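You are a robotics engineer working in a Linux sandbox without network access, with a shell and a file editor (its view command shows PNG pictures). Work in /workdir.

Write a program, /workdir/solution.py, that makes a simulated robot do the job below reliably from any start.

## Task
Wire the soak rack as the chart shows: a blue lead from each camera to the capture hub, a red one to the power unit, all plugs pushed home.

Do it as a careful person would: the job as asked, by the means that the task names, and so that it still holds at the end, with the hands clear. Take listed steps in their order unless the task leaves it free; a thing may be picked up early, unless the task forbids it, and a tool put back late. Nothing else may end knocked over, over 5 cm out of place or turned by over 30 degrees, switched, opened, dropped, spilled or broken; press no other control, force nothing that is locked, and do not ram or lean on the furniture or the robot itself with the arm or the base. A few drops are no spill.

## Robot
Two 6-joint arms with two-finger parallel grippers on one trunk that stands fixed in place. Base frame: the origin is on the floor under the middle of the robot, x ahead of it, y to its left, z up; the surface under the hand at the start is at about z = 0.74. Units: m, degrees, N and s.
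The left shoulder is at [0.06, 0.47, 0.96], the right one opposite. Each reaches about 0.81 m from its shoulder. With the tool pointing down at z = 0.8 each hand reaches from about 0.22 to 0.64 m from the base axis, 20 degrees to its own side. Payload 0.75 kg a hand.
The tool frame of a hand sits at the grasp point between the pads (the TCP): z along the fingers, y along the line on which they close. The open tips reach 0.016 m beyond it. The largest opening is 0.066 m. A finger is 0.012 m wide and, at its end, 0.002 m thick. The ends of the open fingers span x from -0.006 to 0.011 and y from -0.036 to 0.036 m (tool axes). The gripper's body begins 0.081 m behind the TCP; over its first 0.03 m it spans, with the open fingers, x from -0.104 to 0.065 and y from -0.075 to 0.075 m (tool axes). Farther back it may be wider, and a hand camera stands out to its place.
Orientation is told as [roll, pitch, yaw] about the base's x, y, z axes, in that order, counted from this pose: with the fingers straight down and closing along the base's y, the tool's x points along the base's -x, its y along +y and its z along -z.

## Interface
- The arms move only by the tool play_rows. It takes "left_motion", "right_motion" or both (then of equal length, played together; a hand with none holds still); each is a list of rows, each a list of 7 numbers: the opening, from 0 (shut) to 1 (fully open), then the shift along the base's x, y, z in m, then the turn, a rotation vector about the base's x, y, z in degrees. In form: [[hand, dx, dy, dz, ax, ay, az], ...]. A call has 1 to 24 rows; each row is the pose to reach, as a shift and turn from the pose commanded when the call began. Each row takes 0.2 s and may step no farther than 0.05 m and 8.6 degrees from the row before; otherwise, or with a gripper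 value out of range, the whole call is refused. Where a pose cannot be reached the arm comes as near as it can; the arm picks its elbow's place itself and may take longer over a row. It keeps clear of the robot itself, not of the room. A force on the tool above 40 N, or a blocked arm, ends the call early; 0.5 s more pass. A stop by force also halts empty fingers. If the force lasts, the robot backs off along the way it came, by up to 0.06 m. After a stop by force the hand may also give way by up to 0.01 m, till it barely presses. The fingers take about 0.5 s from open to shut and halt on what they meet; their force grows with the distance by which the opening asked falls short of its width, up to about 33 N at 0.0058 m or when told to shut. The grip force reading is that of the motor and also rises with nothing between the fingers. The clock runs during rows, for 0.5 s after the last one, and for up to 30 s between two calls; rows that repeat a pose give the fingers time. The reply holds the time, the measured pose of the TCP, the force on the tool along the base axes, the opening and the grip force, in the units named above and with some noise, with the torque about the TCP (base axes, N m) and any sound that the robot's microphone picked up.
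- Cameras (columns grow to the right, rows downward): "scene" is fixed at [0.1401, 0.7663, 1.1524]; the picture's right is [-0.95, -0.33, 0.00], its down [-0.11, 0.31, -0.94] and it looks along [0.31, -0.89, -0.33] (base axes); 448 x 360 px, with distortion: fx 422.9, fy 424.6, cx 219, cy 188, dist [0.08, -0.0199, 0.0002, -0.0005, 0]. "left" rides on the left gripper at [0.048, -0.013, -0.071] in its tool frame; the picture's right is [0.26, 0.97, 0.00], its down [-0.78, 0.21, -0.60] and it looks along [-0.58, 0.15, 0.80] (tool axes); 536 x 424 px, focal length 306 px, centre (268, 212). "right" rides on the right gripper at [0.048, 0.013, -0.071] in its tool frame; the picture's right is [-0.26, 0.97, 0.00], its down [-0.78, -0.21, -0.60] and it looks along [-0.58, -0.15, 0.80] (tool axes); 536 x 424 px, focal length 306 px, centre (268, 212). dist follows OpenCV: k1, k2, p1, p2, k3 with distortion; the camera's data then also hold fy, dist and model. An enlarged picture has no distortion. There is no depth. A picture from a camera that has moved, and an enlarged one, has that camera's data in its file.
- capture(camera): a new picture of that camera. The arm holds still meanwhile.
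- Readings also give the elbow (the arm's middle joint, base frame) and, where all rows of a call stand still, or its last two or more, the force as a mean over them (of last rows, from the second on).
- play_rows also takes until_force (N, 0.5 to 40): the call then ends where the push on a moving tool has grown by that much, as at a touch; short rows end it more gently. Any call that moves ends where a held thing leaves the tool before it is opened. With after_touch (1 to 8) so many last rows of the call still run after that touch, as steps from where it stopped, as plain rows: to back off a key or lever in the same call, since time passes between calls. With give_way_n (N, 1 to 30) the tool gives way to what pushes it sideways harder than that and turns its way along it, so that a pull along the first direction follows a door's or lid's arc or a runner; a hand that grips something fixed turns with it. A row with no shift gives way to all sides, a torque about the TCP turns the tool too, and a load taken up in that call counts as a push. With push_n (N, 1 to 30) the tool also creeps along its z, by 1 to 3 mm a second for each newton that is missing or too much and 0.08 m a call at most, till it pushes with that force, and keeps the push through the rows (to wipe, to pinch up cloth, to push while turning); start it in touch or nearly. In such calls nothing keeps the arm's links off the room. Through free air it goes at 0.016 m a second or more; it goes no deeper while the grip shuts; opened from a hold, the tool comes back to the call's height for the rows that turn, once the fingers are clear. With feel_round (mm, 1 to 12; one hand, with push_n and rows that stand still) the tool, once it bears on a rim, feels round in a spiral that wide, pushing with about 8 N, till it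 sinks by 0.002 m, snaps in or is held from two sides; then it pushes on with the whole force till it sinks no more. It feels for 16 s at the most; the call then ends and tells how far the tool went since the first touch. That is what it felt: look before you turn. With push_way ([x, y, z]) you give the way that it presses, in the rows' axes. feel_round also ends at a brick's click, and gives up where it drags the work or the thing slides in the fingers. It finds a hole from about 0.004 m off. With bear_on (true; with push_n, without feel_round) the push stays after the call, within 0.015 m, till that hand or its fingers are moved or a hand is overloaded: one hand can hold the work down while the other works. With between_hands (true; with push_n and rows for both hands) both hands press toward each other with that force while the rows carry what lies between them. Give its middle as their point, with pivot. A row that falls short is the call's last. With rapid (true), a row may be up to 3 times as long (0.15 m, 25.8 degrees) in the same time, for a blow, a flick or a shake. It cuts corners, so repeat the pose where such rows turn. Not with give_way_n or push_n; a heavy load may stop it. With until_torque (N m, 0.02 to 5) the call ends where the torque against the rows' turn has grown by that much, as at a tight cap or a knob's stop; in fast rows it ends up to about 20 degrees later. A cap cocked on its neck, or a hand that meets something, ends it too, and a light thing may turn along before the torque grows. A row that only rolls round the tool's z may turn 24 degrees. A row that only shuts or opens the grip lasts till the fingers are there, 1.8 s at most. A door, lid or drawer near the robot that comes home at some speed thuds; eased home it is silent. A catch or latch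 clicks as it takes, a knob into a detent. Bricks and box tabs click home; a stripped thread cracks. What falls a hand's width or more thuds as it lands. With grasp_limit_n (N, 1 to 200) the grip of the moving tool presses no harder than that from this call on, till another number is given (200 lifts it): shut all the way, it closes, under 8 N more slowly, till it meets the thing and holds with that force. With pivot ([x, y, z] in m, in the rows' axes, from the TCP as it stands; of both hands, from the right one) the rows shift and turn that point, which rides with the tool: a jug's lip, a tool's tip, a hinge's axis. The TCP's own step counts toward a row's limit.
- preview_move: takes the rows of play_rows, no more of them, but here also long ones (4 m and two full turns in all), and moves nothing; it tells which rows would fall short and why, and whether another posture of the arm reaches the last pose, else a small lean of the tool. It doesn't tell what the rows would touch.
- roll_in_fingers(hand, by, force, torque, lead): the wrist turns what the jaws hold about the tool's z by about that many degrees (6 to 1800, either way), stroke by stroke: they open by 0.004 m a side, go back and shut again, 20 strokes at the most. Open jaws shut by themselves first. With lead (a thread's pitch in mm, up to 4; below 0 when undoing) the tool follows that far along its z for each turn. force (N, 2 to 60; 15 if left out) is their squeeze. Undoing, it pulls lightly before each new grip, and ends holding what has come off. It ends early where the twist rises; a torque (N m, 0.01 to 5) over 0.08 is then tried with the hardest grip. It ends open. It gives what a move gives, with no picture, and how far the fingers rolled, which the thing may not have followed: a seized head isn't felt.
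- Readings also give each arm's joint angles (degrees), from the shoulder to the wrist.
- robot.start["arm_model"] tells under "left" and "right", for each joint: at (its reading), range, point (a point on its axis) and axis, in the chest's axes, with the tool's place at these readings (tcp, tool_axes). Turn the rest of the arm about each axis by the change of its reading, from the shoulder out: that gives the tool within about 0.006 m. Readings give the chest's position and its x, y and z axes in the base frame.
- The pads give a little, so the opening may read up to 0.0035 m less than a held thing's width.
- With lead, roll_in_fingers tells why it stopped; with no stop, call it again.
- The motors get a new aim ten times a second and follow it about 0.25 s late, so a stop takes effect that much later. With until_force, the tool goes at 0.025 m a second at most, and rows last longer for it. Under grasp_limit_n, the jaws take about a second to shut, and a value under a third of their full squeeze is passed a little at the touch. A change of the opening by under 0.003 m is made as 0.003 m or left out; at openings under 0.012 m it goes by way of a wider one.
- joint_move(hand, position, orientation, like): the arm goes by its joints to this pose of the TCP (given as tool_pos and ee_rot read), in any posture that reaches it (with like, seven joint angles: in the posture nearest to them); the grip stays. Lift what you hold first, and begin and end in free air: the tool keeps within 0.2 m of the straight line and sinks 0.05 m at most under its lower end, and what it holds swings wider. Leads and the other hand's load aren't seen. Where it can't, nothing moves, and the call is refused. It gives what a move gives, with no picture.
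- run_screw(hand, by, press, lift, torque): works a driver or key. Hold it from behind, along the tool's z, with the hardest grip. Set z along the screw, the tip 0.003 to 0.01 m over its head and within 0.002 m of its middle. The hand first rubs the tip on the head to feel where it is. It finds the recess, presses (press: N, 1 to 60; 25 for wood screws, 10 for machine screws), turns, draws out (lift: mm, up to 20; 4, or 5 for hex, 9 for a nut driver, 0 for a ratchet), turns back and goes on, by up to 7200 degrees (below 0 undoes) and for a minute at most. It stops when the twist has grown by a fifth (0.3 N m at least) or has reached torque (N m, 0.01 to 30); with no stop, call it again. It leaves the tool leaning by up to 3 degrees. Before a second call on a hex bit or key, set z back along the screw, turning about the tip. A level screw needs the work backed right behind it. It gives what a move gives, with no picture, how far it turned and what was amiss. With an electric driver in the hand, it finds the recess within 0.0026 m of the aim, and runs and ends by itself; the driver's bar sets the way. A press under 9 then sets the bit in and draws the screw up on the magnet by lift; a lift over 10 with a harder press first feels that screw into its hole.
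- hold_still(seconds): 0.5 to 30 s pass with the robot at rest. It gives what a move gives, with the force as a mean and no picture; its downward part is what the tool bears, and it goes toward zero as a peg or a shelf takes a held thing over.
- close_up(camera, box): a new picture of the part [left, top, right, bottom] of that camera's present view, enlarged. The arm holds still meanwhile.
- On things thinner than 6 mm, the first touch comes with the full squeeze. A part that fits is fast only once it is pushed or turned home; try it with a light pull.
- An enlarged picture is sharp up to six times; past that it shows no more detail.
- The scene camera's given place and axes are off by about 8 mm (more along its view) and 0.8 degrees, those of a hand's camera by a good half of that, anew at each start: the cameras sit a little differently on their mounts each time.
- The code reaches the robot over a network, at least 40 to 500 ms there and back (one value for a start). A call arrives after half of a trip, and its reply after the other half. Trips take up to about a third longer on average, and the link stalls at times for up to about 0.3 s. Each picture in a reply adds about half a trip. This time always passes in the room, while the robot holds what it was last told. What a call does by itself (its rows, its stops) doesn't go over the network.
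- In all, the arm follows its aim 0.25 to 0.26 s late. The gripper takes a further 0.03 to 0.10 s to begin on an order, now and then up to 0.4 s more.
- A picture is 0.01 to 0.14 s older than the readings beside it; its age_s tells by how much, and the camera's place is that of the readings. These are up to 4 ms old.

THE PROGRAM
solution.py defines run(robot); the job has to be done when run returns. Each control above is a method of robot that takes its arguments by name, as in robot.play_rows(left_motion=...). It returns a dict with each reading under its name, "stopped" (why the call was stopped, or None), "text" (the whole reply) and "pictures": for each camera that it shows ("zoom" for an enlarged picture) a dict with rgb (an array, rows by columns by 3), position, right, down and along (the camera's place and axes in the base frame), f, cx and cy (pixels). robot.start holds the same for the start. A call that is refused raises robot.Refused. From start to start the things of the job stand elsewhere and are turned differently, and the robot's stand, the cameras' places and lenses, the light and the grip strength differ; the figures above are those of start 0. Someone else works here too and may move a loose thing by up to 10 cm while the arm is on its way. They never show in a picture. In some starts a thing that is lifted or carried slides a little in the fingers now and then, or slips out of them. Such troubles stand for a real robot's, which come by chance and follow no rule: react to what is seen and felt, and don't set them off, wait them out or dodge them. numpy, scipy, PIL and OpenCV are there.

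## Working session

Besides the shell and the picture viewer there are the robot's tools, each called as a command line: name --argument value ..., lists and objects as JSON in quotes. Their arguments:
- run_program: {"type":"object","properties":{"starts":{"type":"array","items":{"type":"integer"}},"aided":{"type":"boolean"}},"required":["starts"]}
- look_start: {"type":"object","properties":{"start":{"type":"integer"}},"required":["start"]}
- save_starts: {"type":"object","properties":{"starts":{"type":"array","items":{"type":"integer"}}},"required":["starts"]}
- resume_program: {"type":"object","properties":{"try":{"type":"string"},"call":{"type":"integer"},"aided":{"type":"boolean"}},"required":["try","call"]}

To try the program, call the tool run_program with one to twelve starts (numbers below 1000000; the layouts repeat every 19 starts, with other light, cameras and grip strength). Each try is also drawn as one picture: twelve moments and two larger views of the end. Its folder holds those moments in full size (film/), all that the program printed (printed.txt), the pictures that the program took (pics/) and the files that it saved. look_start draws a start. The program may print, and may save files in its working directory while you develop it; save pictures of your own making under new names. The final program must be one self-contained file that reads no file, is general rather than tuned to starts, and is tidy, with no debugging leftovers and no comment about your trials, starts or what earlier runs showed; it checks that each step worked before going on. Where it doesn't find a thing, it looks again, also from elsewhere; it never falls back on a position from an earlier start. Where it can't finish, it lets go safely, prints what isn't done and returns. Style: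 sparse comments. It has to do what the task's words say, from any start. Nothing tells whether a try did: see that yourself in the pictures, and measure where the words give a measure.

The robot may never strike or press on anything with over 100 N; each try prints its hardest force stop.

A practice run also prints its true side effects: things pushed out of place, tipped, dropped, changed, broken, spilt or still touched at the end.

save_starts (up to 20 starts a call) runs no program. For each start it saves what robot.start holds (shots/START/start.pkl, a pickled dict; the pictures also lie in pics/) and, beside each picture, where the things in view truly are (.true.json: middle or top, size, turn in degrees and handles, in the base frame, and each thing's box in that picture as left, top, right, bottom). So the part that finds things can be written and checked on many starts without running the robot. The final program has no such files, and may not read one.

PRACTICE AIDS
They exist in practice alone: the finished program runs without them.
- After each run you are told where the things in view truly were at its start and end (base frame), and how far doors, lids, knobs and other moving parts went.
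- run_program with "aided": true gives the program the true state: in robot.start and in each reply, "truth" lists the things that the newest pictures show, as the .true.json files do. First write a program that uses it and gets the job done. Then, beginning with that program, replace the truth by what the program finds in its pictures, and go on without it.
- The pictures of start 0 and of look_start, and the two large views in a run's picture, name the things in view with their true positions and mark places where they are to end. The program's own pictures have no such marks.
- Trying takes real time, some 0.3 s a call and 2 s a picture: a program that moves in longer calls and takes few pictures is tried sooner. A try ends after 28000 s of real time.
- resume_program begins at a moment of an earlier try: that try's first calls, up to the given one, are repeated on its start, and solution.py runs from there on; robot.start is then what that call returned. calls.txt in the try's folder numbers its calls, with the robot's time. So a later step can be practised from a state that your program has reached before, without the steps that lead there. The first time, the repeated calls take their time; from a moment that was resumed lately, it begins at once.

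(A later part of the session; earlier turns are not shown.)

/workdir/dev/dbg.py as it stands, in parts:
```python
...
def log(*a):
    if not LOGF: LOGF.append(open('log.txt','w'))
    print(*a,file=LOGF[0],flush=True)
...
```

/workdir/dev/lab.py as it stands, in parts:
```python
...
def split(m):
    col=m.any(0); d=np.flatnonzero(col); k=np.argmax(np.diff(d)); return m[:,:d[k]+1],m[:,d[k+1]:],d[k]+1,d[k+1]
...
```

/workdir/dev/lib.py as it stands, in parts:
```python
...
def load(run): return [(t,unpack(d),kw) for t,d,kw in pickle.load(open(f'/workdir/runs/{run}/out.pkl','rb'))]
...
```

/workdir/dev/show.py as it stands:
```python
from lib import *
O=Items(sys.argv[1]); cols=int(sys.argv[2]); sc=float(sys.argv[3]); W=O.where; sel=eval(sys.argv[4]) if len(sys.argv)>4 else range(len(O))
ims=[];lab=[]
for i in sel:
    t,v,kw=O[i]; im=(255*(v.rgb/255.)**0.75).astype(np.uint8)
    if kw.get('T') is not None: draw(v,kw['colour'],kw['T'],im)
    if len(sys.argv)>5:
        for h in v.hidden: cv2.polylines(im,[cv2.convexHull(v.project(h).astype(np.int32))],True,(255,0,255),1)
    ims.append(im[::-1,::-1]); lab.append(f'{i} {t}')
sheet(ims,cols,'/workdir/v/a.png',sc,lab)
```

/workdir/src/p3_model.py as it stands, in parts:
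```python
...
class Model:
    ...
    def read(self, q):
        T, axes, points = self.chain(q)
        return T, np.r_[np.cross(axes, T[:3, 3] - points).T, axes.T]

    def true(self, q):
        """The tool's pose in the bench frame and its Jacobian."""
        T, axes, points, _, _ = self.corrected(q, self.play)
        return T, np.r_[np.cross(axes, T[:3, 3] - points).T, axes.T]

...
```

View /workdir/v/a.png

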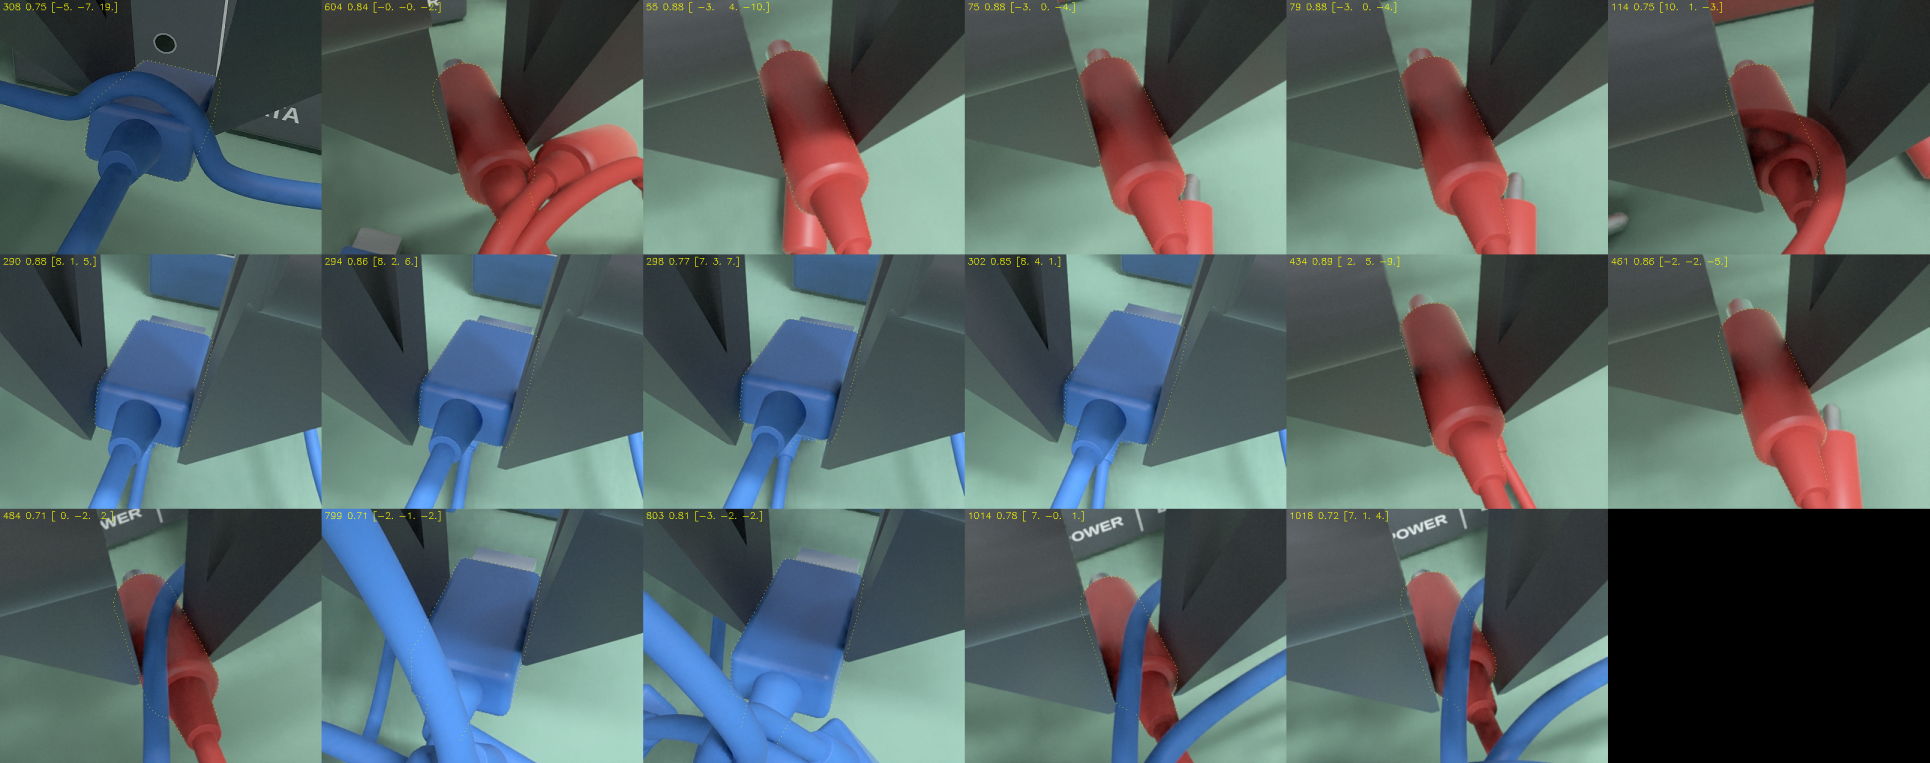

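```bash
cd /workdir; cat > dev/pushes.py <<'E'
import sys,re
for run in sys.argv[1:]:
    L=open(f'/workdir/runs/{run}/log.txt').read().split('\n'); cur=None; out=[]; name=''
    for l in L:
        w=l.replace('[',' ').replace(']',' ').replace(',',' ').split()
        if l.startswith('=='): name=w[1][0]+' '+' '.join(w[4:w.index('t')-6])[-8:]; pic=w[-1]
        if w[:1]==['step']:
            if cur is None or cur[1]: cur=[f'{pic:>4} {name:10}',[],'']; out.append(cur)
            cur[2]='(%s %s %s)'%tuple(round(float(x),1) for x in w[1:4])
        elif w[:1]==['push']: cur[1].append('%s:%.1f/%d%s'%(w[1],float(w[2]),-float(w[8]),'*' if w[-1]=='True' else ''))
        elif w[:1]==['home'] and cur: cur[1].append('home %.1f'%float(w[1])); cur=None
        elif w[:1]==['FAILED'] and cur: cur[1].append('F '+' '.join(w[1:14])[-30:]); cur=None
    for c in out[:45]: print(c[0],c[2],' '.join(c[1]))
E
python3 dev/pushes.py 012_start0 012_start14; for s in 0 14; do grep FAILED runs/012_start$s/log.txt | cut -c1-60 | sed 's/row [0-9]*//' | sort | uniq -c | sort -rn; done
```

```text
  16 b b port 4 (-0.1 -0.0 -0.1) 4:2.0/19 7:2.1/25 10:2.1/25 F not be made out in the fingers
  22 b b port 4 (-0.9 0.8 0.2) 4:1.5/17 7:1.7/16 10:1.7/26
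  22 b b port 4 (-0.7 0.1 -0.1) 4:1.5/19 7:1.8/25 10:1.9/29
  22 b b port 4 (-1.3 -0.2 0.1) 4:2.3/10 7:5.4/12 10:10.1/19* home 0.9
  58 b camera D (-1.0 -1.0 -0.6) 4:2.7/10 7:2.9/24 10:3.0/26 13:3.2/29 F (right hand): the force on the
  83 r t port 2 (-0.1 -0.5 0.0) 4:2.6/18 7:3.8/28 10:3.9/34
  83 r t port 2 (-0.0 0.1 -0.1) 4:4.3/11 7:7.3/19 10:12.0/26* home 1.2
 119 r camera D (0.1 -0.2 -0.1) 4:2.6/19 7:3.1/24 10:3.4/29 13:3.4/32
 119 r camera D (-0.4 -0.5 0.7) 4:3.6/12 7:7.1/24 10:8.2/31 F (right hand): the force on the
 254 b b port 2 (0.5 -0.5 -1.0) 4:3.5/14 7:5.5/21 10:10.4/21* home 0.3
 290 b camera C (-0.3 -0.5 0.3) 4:2.8/18 7:2.7/14 10:2.9/31
 290 b camera C (0.2 -0.8 0.0) 4:3.1/21 7:3.3/26 10:3.4/30
 290 b camera C (0.4 -1.2 -0.3) 4:2.7/15 7:5.0/20 10:9.9/22 F (right hand): the force on the
 299 b camera C (0.5 0.3 0.2) 4:3.4/14 7:4.9/14 10:8.2/16 13:12.2/27* home 0.3
 305 b camera B (-0.9 -0.6 -0.4) 4:3.3/19 7:5.2/14 10:7.6/25 13:12.1/26* home 0.8
 482 b b port 3 (0.6 -0.5 0.5) 4:2.8/13 7:5.0/22 10:10.0/19* home 0.5
 488 b camera A (-1.0 -1.1 0.3) 4:1.8/10 7:2.2/30
 488 b camera A (-0.4 0.3 -0.1) 4:3.3/18 7:5.1/24 10:10.0/22* home 0.9
 500 r t port 4 (0.6 -0.3 -0.5) 4:2.9/13 7:3.0/23 10:3.5/24 13:4.5/33 15:6.7/33 17:10.0/32 F (right hand): the force on the
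 529 r camera C (-0.5 -0.3 -0.7) 4:3.1/15 7:3.3/22 10:3.3/22 F (right hand): the force on the
 632 r t port 3 (-0.1 1.8 -0.1) 4:3.9/13 7:6.8/18 10:8.1/29 F (right hand): the force on the
 649 r t port 3 (0.8 0.7 -0.2) 4:2.8/15 7:2.9/22 10:3.1/29 13:4.4/29 15:5.5/35 F it sits badly in the fingers
 655 r t port 3 (-1.0 0.4 0.0) 4:3.9/16 7:4.3/29 10:4.4/33
 655 r t port 3 (0.5 -0.2 -0.5) 4:4.9/17 7:7.8/25 10:11.9/24* home 1.1
 699 r camera A (-0.1 0.7 0.2) 4:3.7/14 7:6.2/14 10:10.6/25* home 1.4
 908 b camera C (0.5 0.3 0.2) 4:2.9/13 7:5.7/22 10:10.7/25* home 0.8
 917 b b port 1 (-0.3 1.9 -0.3) 4:1.3/15 7:1.4/25 10:1.6/26
 917 b b port 1 (0.1 0.2 -0.2) 4:3.4/18 7:5.7/21 10:10.4/24* home 0.5
 946 r t port 4 (1.8 -0.9 -0.1) 4:3.5/21 7:3.7/24 10:3.9/27 13:4.8/32 15:6.3/37
 946 r t port 4 (-0.0 -0.0 -0.6) 4:3.4/19 7:4.6/19 10:8.8/26 F (right hand): the force on the
 961 r t port 4 (0.6 0.1 -0.1) 4:4.9/13 7:7.0/24 10:7.8/33
 961 r t port 4 (-0.5 0.2 0.0) 4:4.0/10 7:7.3/22 10:12.5/24* home 1.4
 981 r camera C (-0.0 -0.1 -0.1) 4:2.4/18 7:2.7/18 10:3.0/30
 981 r camera C (1.0 -0.7 0.5) 4:5.2/5 7:6.8/24 10:7.7/30 13:12.3/28* home 1.1
1282 r camera B (-0.3 0.2 0.1) 4:4.2/11 7:6.9/25 10:8.5/32 F (right hand): the force on the
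1314 r t port 1 (-0.8 -1.0 0.0) 4:4.5/14 7:4.7/22 10:4.8/27 13:5.9/27 15:8.2/28 17:10.5/34 home -8.2
  12 r t port 1 (-0.3 -0.5 -0.4) 4:3.0/13 7:5.5/18 10:10.7/18* home 0.9
  18 r camera A (-0.8 -0.8 -0.3) 4:3.9/13 7:5.8/21 10:7.3/30
  18 r camera A (0.1 0.1 0.4) 4:4.1/15 7:6.2/17 10:7.6/20 F (right hand): the force on the
  40 r camera A (-0.2 0.8 -0.1) 4:1.3/17 7:1.5/19 10:1.6/26
  40 r camera A (-0.7 -0.2 -0.3) 4:4.0/6 7:6.2/27 10:10.7/30* home 0.6
  80 r camera D (-0.8 0.1 -0.1) 4:4.3/9 7:6.6/22 10:7.7/26 13:12.0/28* home 1.1
  86 r camera B (0.3 0.3 -0.6) 4:4.9/17 7:6.4/25 10:6.8/31
  86 r camera B (-0.9 0.1 -0.2) 4:4.3/9 7:6.2/20 10:7.4/31
  86 r camera B (1.0 0.4 -0.4) 4:5.8/17 7:6.2/24 10:7.1/23 F (right hand): the force on the
 103 r camera B (0.1 0.1 -0.0) 4:1.3/12 7:1.3/23 10:1.3/29
 103 r camera B (-1.3 1.0 -0.7) 4:3.8/16 7:6.4/20 10:11.2/24* home 0.9
 115 r t port 3 (-0.5 -0.9 0.2) 4:2.6/13 7:5.6/20 10:10.6/23* home 0.9
 125 b b port 2 (-0.0 1.1 -0.5) 4:3.7/11 7:6.0/21 10:10.9/18* home 0.3
 188 b b port 3 (0.0 0.0 0.7) 4:4.3/13 7:6.3/22 10:11.3/21* home 0.5
 223 b b port 4 (-0.8 0.7 -0.1) 4:3.3/9 7:3.6/22 10:3.6/23 13:3.6/27 F  (left hand): the force on the
 425 b camera B (-0.3 0.1 -0.8) 4:3.4/19 7:5.7/26 10:10.5/29* home 0.3
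 462 r camera C (0.2 0.1 -0.2) 4:3.2/17 7:3.5/18 10:3.4/33
 462 r camera C (-0.5 0.3 0.1) 4:3.6/14 7:6.0/23 10:7.1/33
 462 r camera C (0.3 0.2 -0.1) 4:3.8/17 7:6.0/24 10:7.1/30 13:11.1/32* home 1.0
 622 r t port 2 (0.4 0.0 -0.4) 4:3.0/18 7:3.2/25 10:3.4/31 13:11.3/18* home 0.9
 808 b b port 4 (-0.7 0.8 -0.5) 4:4.3/15 7:6.6/22 10:11.3/23* home 0.7
 994 r t port 4 (0.2 -0.8 -0.0) 4:3.5/14 7:5.8/19 10:11.1/20* home 1.0
1034 r camera A (0.1 -0.1 -0.3) 4:1.9/24 7:2.0/22 10:1.8/22
1034 r camera A (-0.3 0.3 -0.1) 4:3.3/13 7:5.8/20 10:10.6/24* home 1.1
1061 b camera C (-0.1 0.1 -1.0) 4:2.3/12 7:4.3/16 10:5.6/22 13:6.1/27 15:8.1/25 17:10.0/29* home -0.2
    125   FAILED it could not be made out in the fingers
     40   FAILED it was not found
      9   FAILED the right arm stopped in  (right hand): the fo
      9   FAILED it is no longer where it was
      6   FAILED the fingers closed to 17 mm
      4   FAILED it sits badly in the fingers
      1   FAILED the fingers closed to 2 mm
      1   FAILED it is not right home
      1   FAILED a pose is out of the left arm's reach
     76   FAILED it could not be made out in the fingers
     47   FAILED it was not found
     11   FAILED the fingers closed to 17 mm
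      8   FAILED it is no longer where it was
      3   FAILED the right arm stopped in  (right hand): the fo
      2   FAILED the right arm stopped in  (right hand): the h
      2   FAILED the fingers closed to 0 mm
      1   FAILED the left arm stopped in  (left hand): the forc
```

```bash
cd /workdir; sed -n 461,494p runs/012_start14/log.txt | cut -c1-160;  sed -n 43,75p runs/012_start14/log.txt | cut -c1-200; python3 dev/show.py 012_start14 5 0.7 "list(range(194,207))+list(range(23,30))"
```

```text
== blue plug for camera A [-109.41  262.47    5.22    1.38    0.39   42.2 ] t 1815.4 pic 194
  moved blue plug for camera B [ -53.39  298.14    5.12    0.54    0.49 -179.61] [-25.27 298.44   5.5   -0.44  -0.73   1.32] 0.9
  close [-108.85  263.76    5.08    0.22    0.1    55.4 ] 0.89
  plan ('left', -38)
  grip -0.013000000000000001 0.030100000000000002 5.1
  hover [-0.28  0.03 -0.12 -0.31  0.76 -0.11] 0.87
  at [-0.52 -0.31 -0.02 -0.37  0.59  0.67]
  held [ -0.51   0.37  -0.23   0.04 -14.53  -0.05] 0.09
  FAILED it could not be made out in the fingers
== blue plug for camera A [-74.21 121.08   5.     0.    -0.    -0.07] t 1858.9 pic 198
  moved blue plug for camera A [-74.21 121.08   5.     0.    -0.    -0.07] [-88.88 143.25   5.29  -2.23   0.41   4.72] 0.62
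  moved blue plug for hub port 4 [-75.56 121.31   5.63  -0.16  -0.81  15.83] [-79.25 127.7    5.35   0.16   0.43  14.03] 0.82
  close [-88.82 143.07   6.21   0.65  -3.66   3.69] 0.69
  plan ('left', -42)
  grip -0.017000000000000005 0.0231 -2.0
  hover [ 1.28 -0.55 -0.3  -0.66  0.08 -1.84] 0.54
  at [-2.91  2.78 -8.21  0.89  0.85 -0.14]
  FAILED the fingers closed to 0 mm
== blue plug for camera A [-88.41 135.19   5.     0.    -0.     0.5 ] t 1886.0 pic 201
  moved blue plug for camera A [-88.41 135.19   5.     0.    -0.     0.5 ] [-88.01 145.42   5.79  -5.18   0.24   5.35] 0.56
  close [-88.89 145.51   7.13 -18.52   3.42   5.67] 0.81
  plan ('left', -38)
  grip -0.012 0.0231 1.8
  hover [ -0.21  -0.35   1.02 -12.04  -3.2   -1.33] 0.92
  at [ 0.71 -3.   -1.03 -0.22  0.11 -0.4 ]
  FAILED the fingers closed to 17 mm
== blue plug for camera A [-88.47 147.06   5.     0.    -0.     5.8 ] t 1912.7 pic 204
  moved blue plug for hub port 4 [-76.89 123.83   5.84   3.36  -0.71  11.54] [-84.94 129.     5.94   4.33  -0.23  11.66] 1.0
  close [-92.49 150.17   6.18 -12.5    2.6    6.09] 0.75
  plan ('left', -38)
  grip -0.012 0.0231 1.0
  hover [  1.44  -0.01   1.46 -21.61  -3.03  -0.7 ] 0.87
  at [-0.09 -0.59  0.21 -0.11 -0.1   0.  ]
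  FAILED the fingers closed to 17 mm
== red plug for camera A [-30.41 -30.61   5.47  -0.14  -0.07 -18.77] t 190.3 pic 18
  close [-29.71 -26.91   6.41  -0.8   -2.32   7.07] 1.0
  plan ('right', -26)
  grip -0.014000000000000002 0.026000000000000002 21.6
  hover [-0.37  0.15  0.53 -2.04  2.31 -0.24] 1.0
  at [-0.32 -0.83 -0.2   0.15 -0.01 -0.09]
  held [ 2.14 -0.68 -1.65  0.11 -6.74  0.61] 0.53
  near 11 1 0.15 0.48
    step [-10.57  -0.55  -0.51]
    step [-6.51  0.23  0.05]
    step [-1.87  1.56  0.95]
    step [-0.78 -0.84 -0.29]
    push 4 [ 3.87 -2.95 -0.14] [-0.18 -0.02 -0.03] [-13.6, -10.2, 3.2] False
    push 7 [ 5.77 -0.9  -0.39] [-0.56  0.02 -0.36] [-21.8, -12.8, 2.6] False
    push 10 [ 7.31 -0.56 -0.95] [-0.57 -0.21  0.3 ] [-30.2, -17.1, 5.5] False
  held [-0.95  0.48  0.27  0.03  3.07  0.2 ] 0.49
  near 12 1 0.16 0.5
    step [-11.55   0.06  -0.35]
    step [-5.88 -0.61 -0.2 ]
    step [-3.14  0.22  0.26]
    step [0.08 0.08 0.44]
    push 4 [ 4.08 -0.68 -0.23] [-0.22 -0.   -0.12] [-15.8, -13.3, 1.8] False
    push 7 [ 6.2  -0.46 -0.46] [-0.5  -0.19  0.25] [-17.0, -9.4, 4.6] False
    push 10 [ 7.56 -0.31 -0.76] [-0.61 -0.49  0.49] [-20.9, -8.6, 7.2] False
  FAILED the right arm stopped in row 4 (right hand): the force on the tool passed its limit at 40 N (the readings are from after the stop); the commanded pose is now the measured one
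== red plug for camera A [-55.95  87.62   6.     0.    -0.    -0.7 ] t 272.7 pic 25
  close [-54.9   92.42   7.53   3.41   5.    31.07] 0.94
  plan ('right', -22)
  grip -0.012 0.026000000000000002 -1.8
  hover [-0.69 -0.3   0.03  0.29  1.73 -0.66] 1.0
  at [-2.   -1.24 -5.29 -0.78  0.17  0.6 ]
  FAILED the fingers closed to 0 mm
== red plug for camera A [-59.73  98.38   6.     0.    -0.    31.06] t 298.4 pic 28
```

View /workdir/v/a.png

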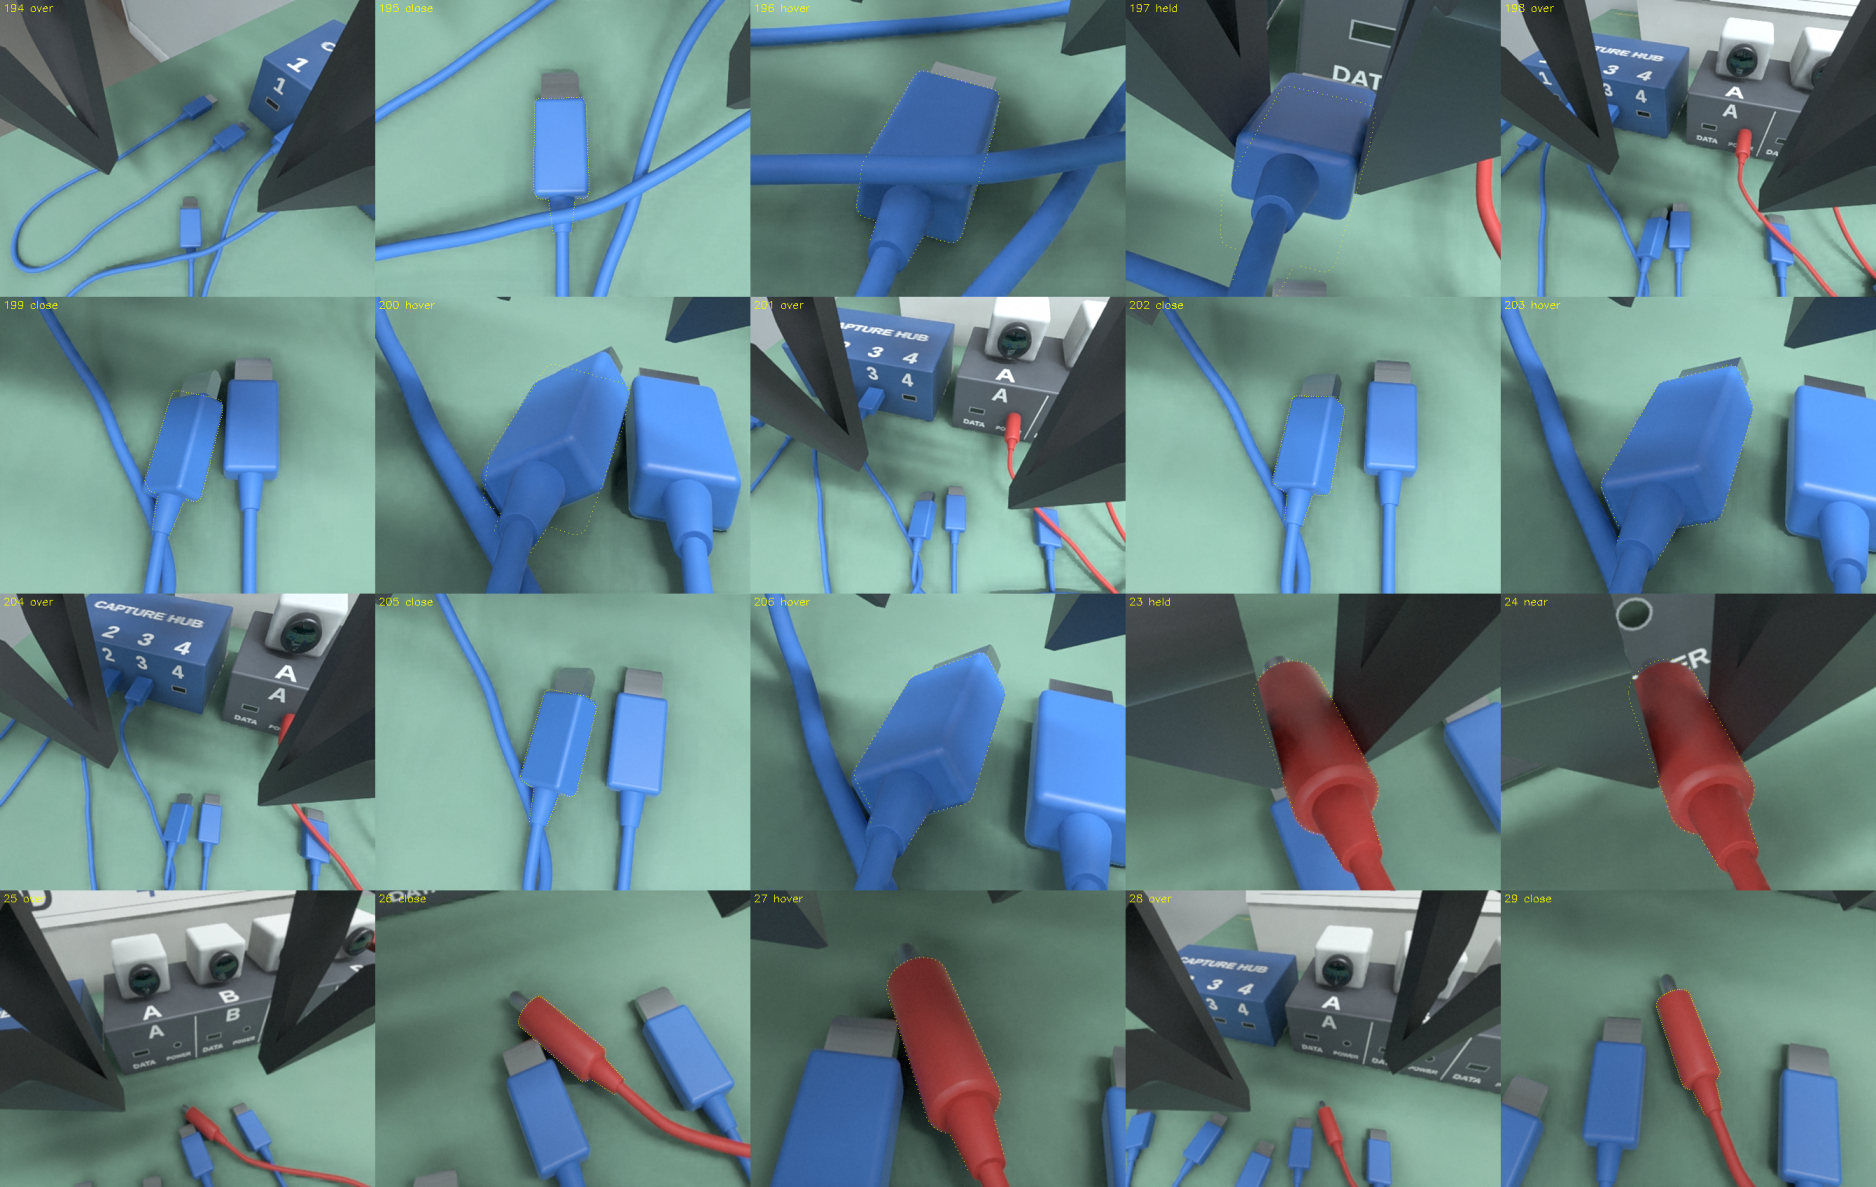

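```bash
cd /workdir; tail -c 1500 runs/012_start14/printed.txt; ls runs/012_start14 runs/011_start0; ls shots | head -30; python3 -c "
import json,glob
f=sorted(glob.glob('shots/0/pics/*scene.true.json'))[0]; d=json.load(open(f)); print(json.dumps(d)[:1500])"
```

```text
e from after the stop); the commanded pose is now the measured one
Trying the blue plug for camera A again: it was not found
Trying the blue plug for camera A again: it was not found
Trying the blue plug for camera A again: it was not found
Trying the blue plug for camera A again: it was not found
Trying the blue plug for camera A again: it was not found
Trying the blue plug for camera A again: it was not found
Trying the blue plug for camera A again: it was not found
Trying the blue plug for camera D again: it was not found
Trying the blue plug for camera D again: it was not found
Trying the blue plug for camera D again: it was not found
Trying the blue plug for camera D again: it was not found
Trying the blue plug for camera D again: it was not found
Trying the blue plug for camera D again: it was not found
Trying the blue plug for camera D again: it was not found
Trying the blue plug for camera D again: it was not found
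Trying the blue plug for hub port 1 again: it was not found
Trying the blue plug for hub port 1 again: it was not found
Trying the blue plug for hub port 1 again: it was not found
Trying the blue plug for hub port 1 again: it was not found
Trying the blue plug for hub port 1 again: it was not found
Trying the blue plug for hub port 1 again: it was not found
Trying the blue plug for hub port 1 again: it was not found
Trying the blue plug for hub port 1 again: it was not found
Not done: blue plug for camera A, blue plug for camera D, blue plug for hub port 1
runs/011_start0:
calls.txt
film
film.png
log.txt
out.pkl
pics
printed.txt
solution.py

runs/012_start14:
calls.txt
film
film.png
items
log.txt
pics
printed.txt
solution.py
0
1
10
11
12
13
14
15
16
17
18
2
3
4
5
6
7
8
9
{"time_s": 0.0, "things": [{"name": "data lead", "centre": [0.278, 0.262, 0.742], "corners": [[0.205, 0.275, 0.741], [0.205, 0.239, 0.741], [0.372, 0.245, 0.745], [0.369, 0.292, 0.745]], "top_z": 0.745, "box": [186, 298, 308, 341]}, {"name": "data plug", "centre": [0.39, 0.294, 0.745], "size": [0.016, 0.01, 0.046], "yaw": -85.0, "tilt": 90, "foot_top_z": [0.74, 0.75], "box": [156, 308, 187, 322]}, {"name": "data plug", "centre": [0.393, 0.246, 0.745], "size": [0.016, 0.01, 0.046], "yaw": -86.0, "tilt": 90, "foot_top_z": [0.74, 0.75], "box": [169, 290, 198, 303]}, {"name": "data lead", "centre": [0.304, 0.198, 0.743], "corners": [[0.227, 0.193, 0.743], [0.391, 0.158, 0.745], [0.399, 0.205, 0.745], [0.236, 0.229, 0.745]], "top_z": 0.745, "box": [191, 269, 296, 313]}, {"name": "data plug", "centre": [0.42, 0.201, 0.745], "size": [0.016, 0.01, 0.046], "yaw": -100.0, "tilt": 90, "foot_top_z": [0.74, 0.75], "box": [168, 273, 192, 286]}, {"name": "data plug", "centre": [0.412, 0.154, 0.745], "size": [0.016, 0.01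, 0.046], "yaw": -101.0, "tilt": 90, "foot_top_z": [0.74, 0.75], "box": [183, 260, 207, 272]}, {"name": "data lead", "centre": [0.298, 0.092, 0.742], "corners": [[0.222, 0.08, 0.742], [0.388, 0.059, 0.745], [0.393, 0.107, 0.745], [0.228, 0.116, 0.742]], "top_z": 0.745, "box": [215, 244, 310, 277]}, {"name": "data plug", "centre": [0.414, 0.105, 0.745], "size": [0.016, 0.01, 0.046], "yaw": -96.0, "tilt": 90, "foot_top_z": [0.74, 0.75], "box": [193, 248, 215, 259]}, {"name": "d
```

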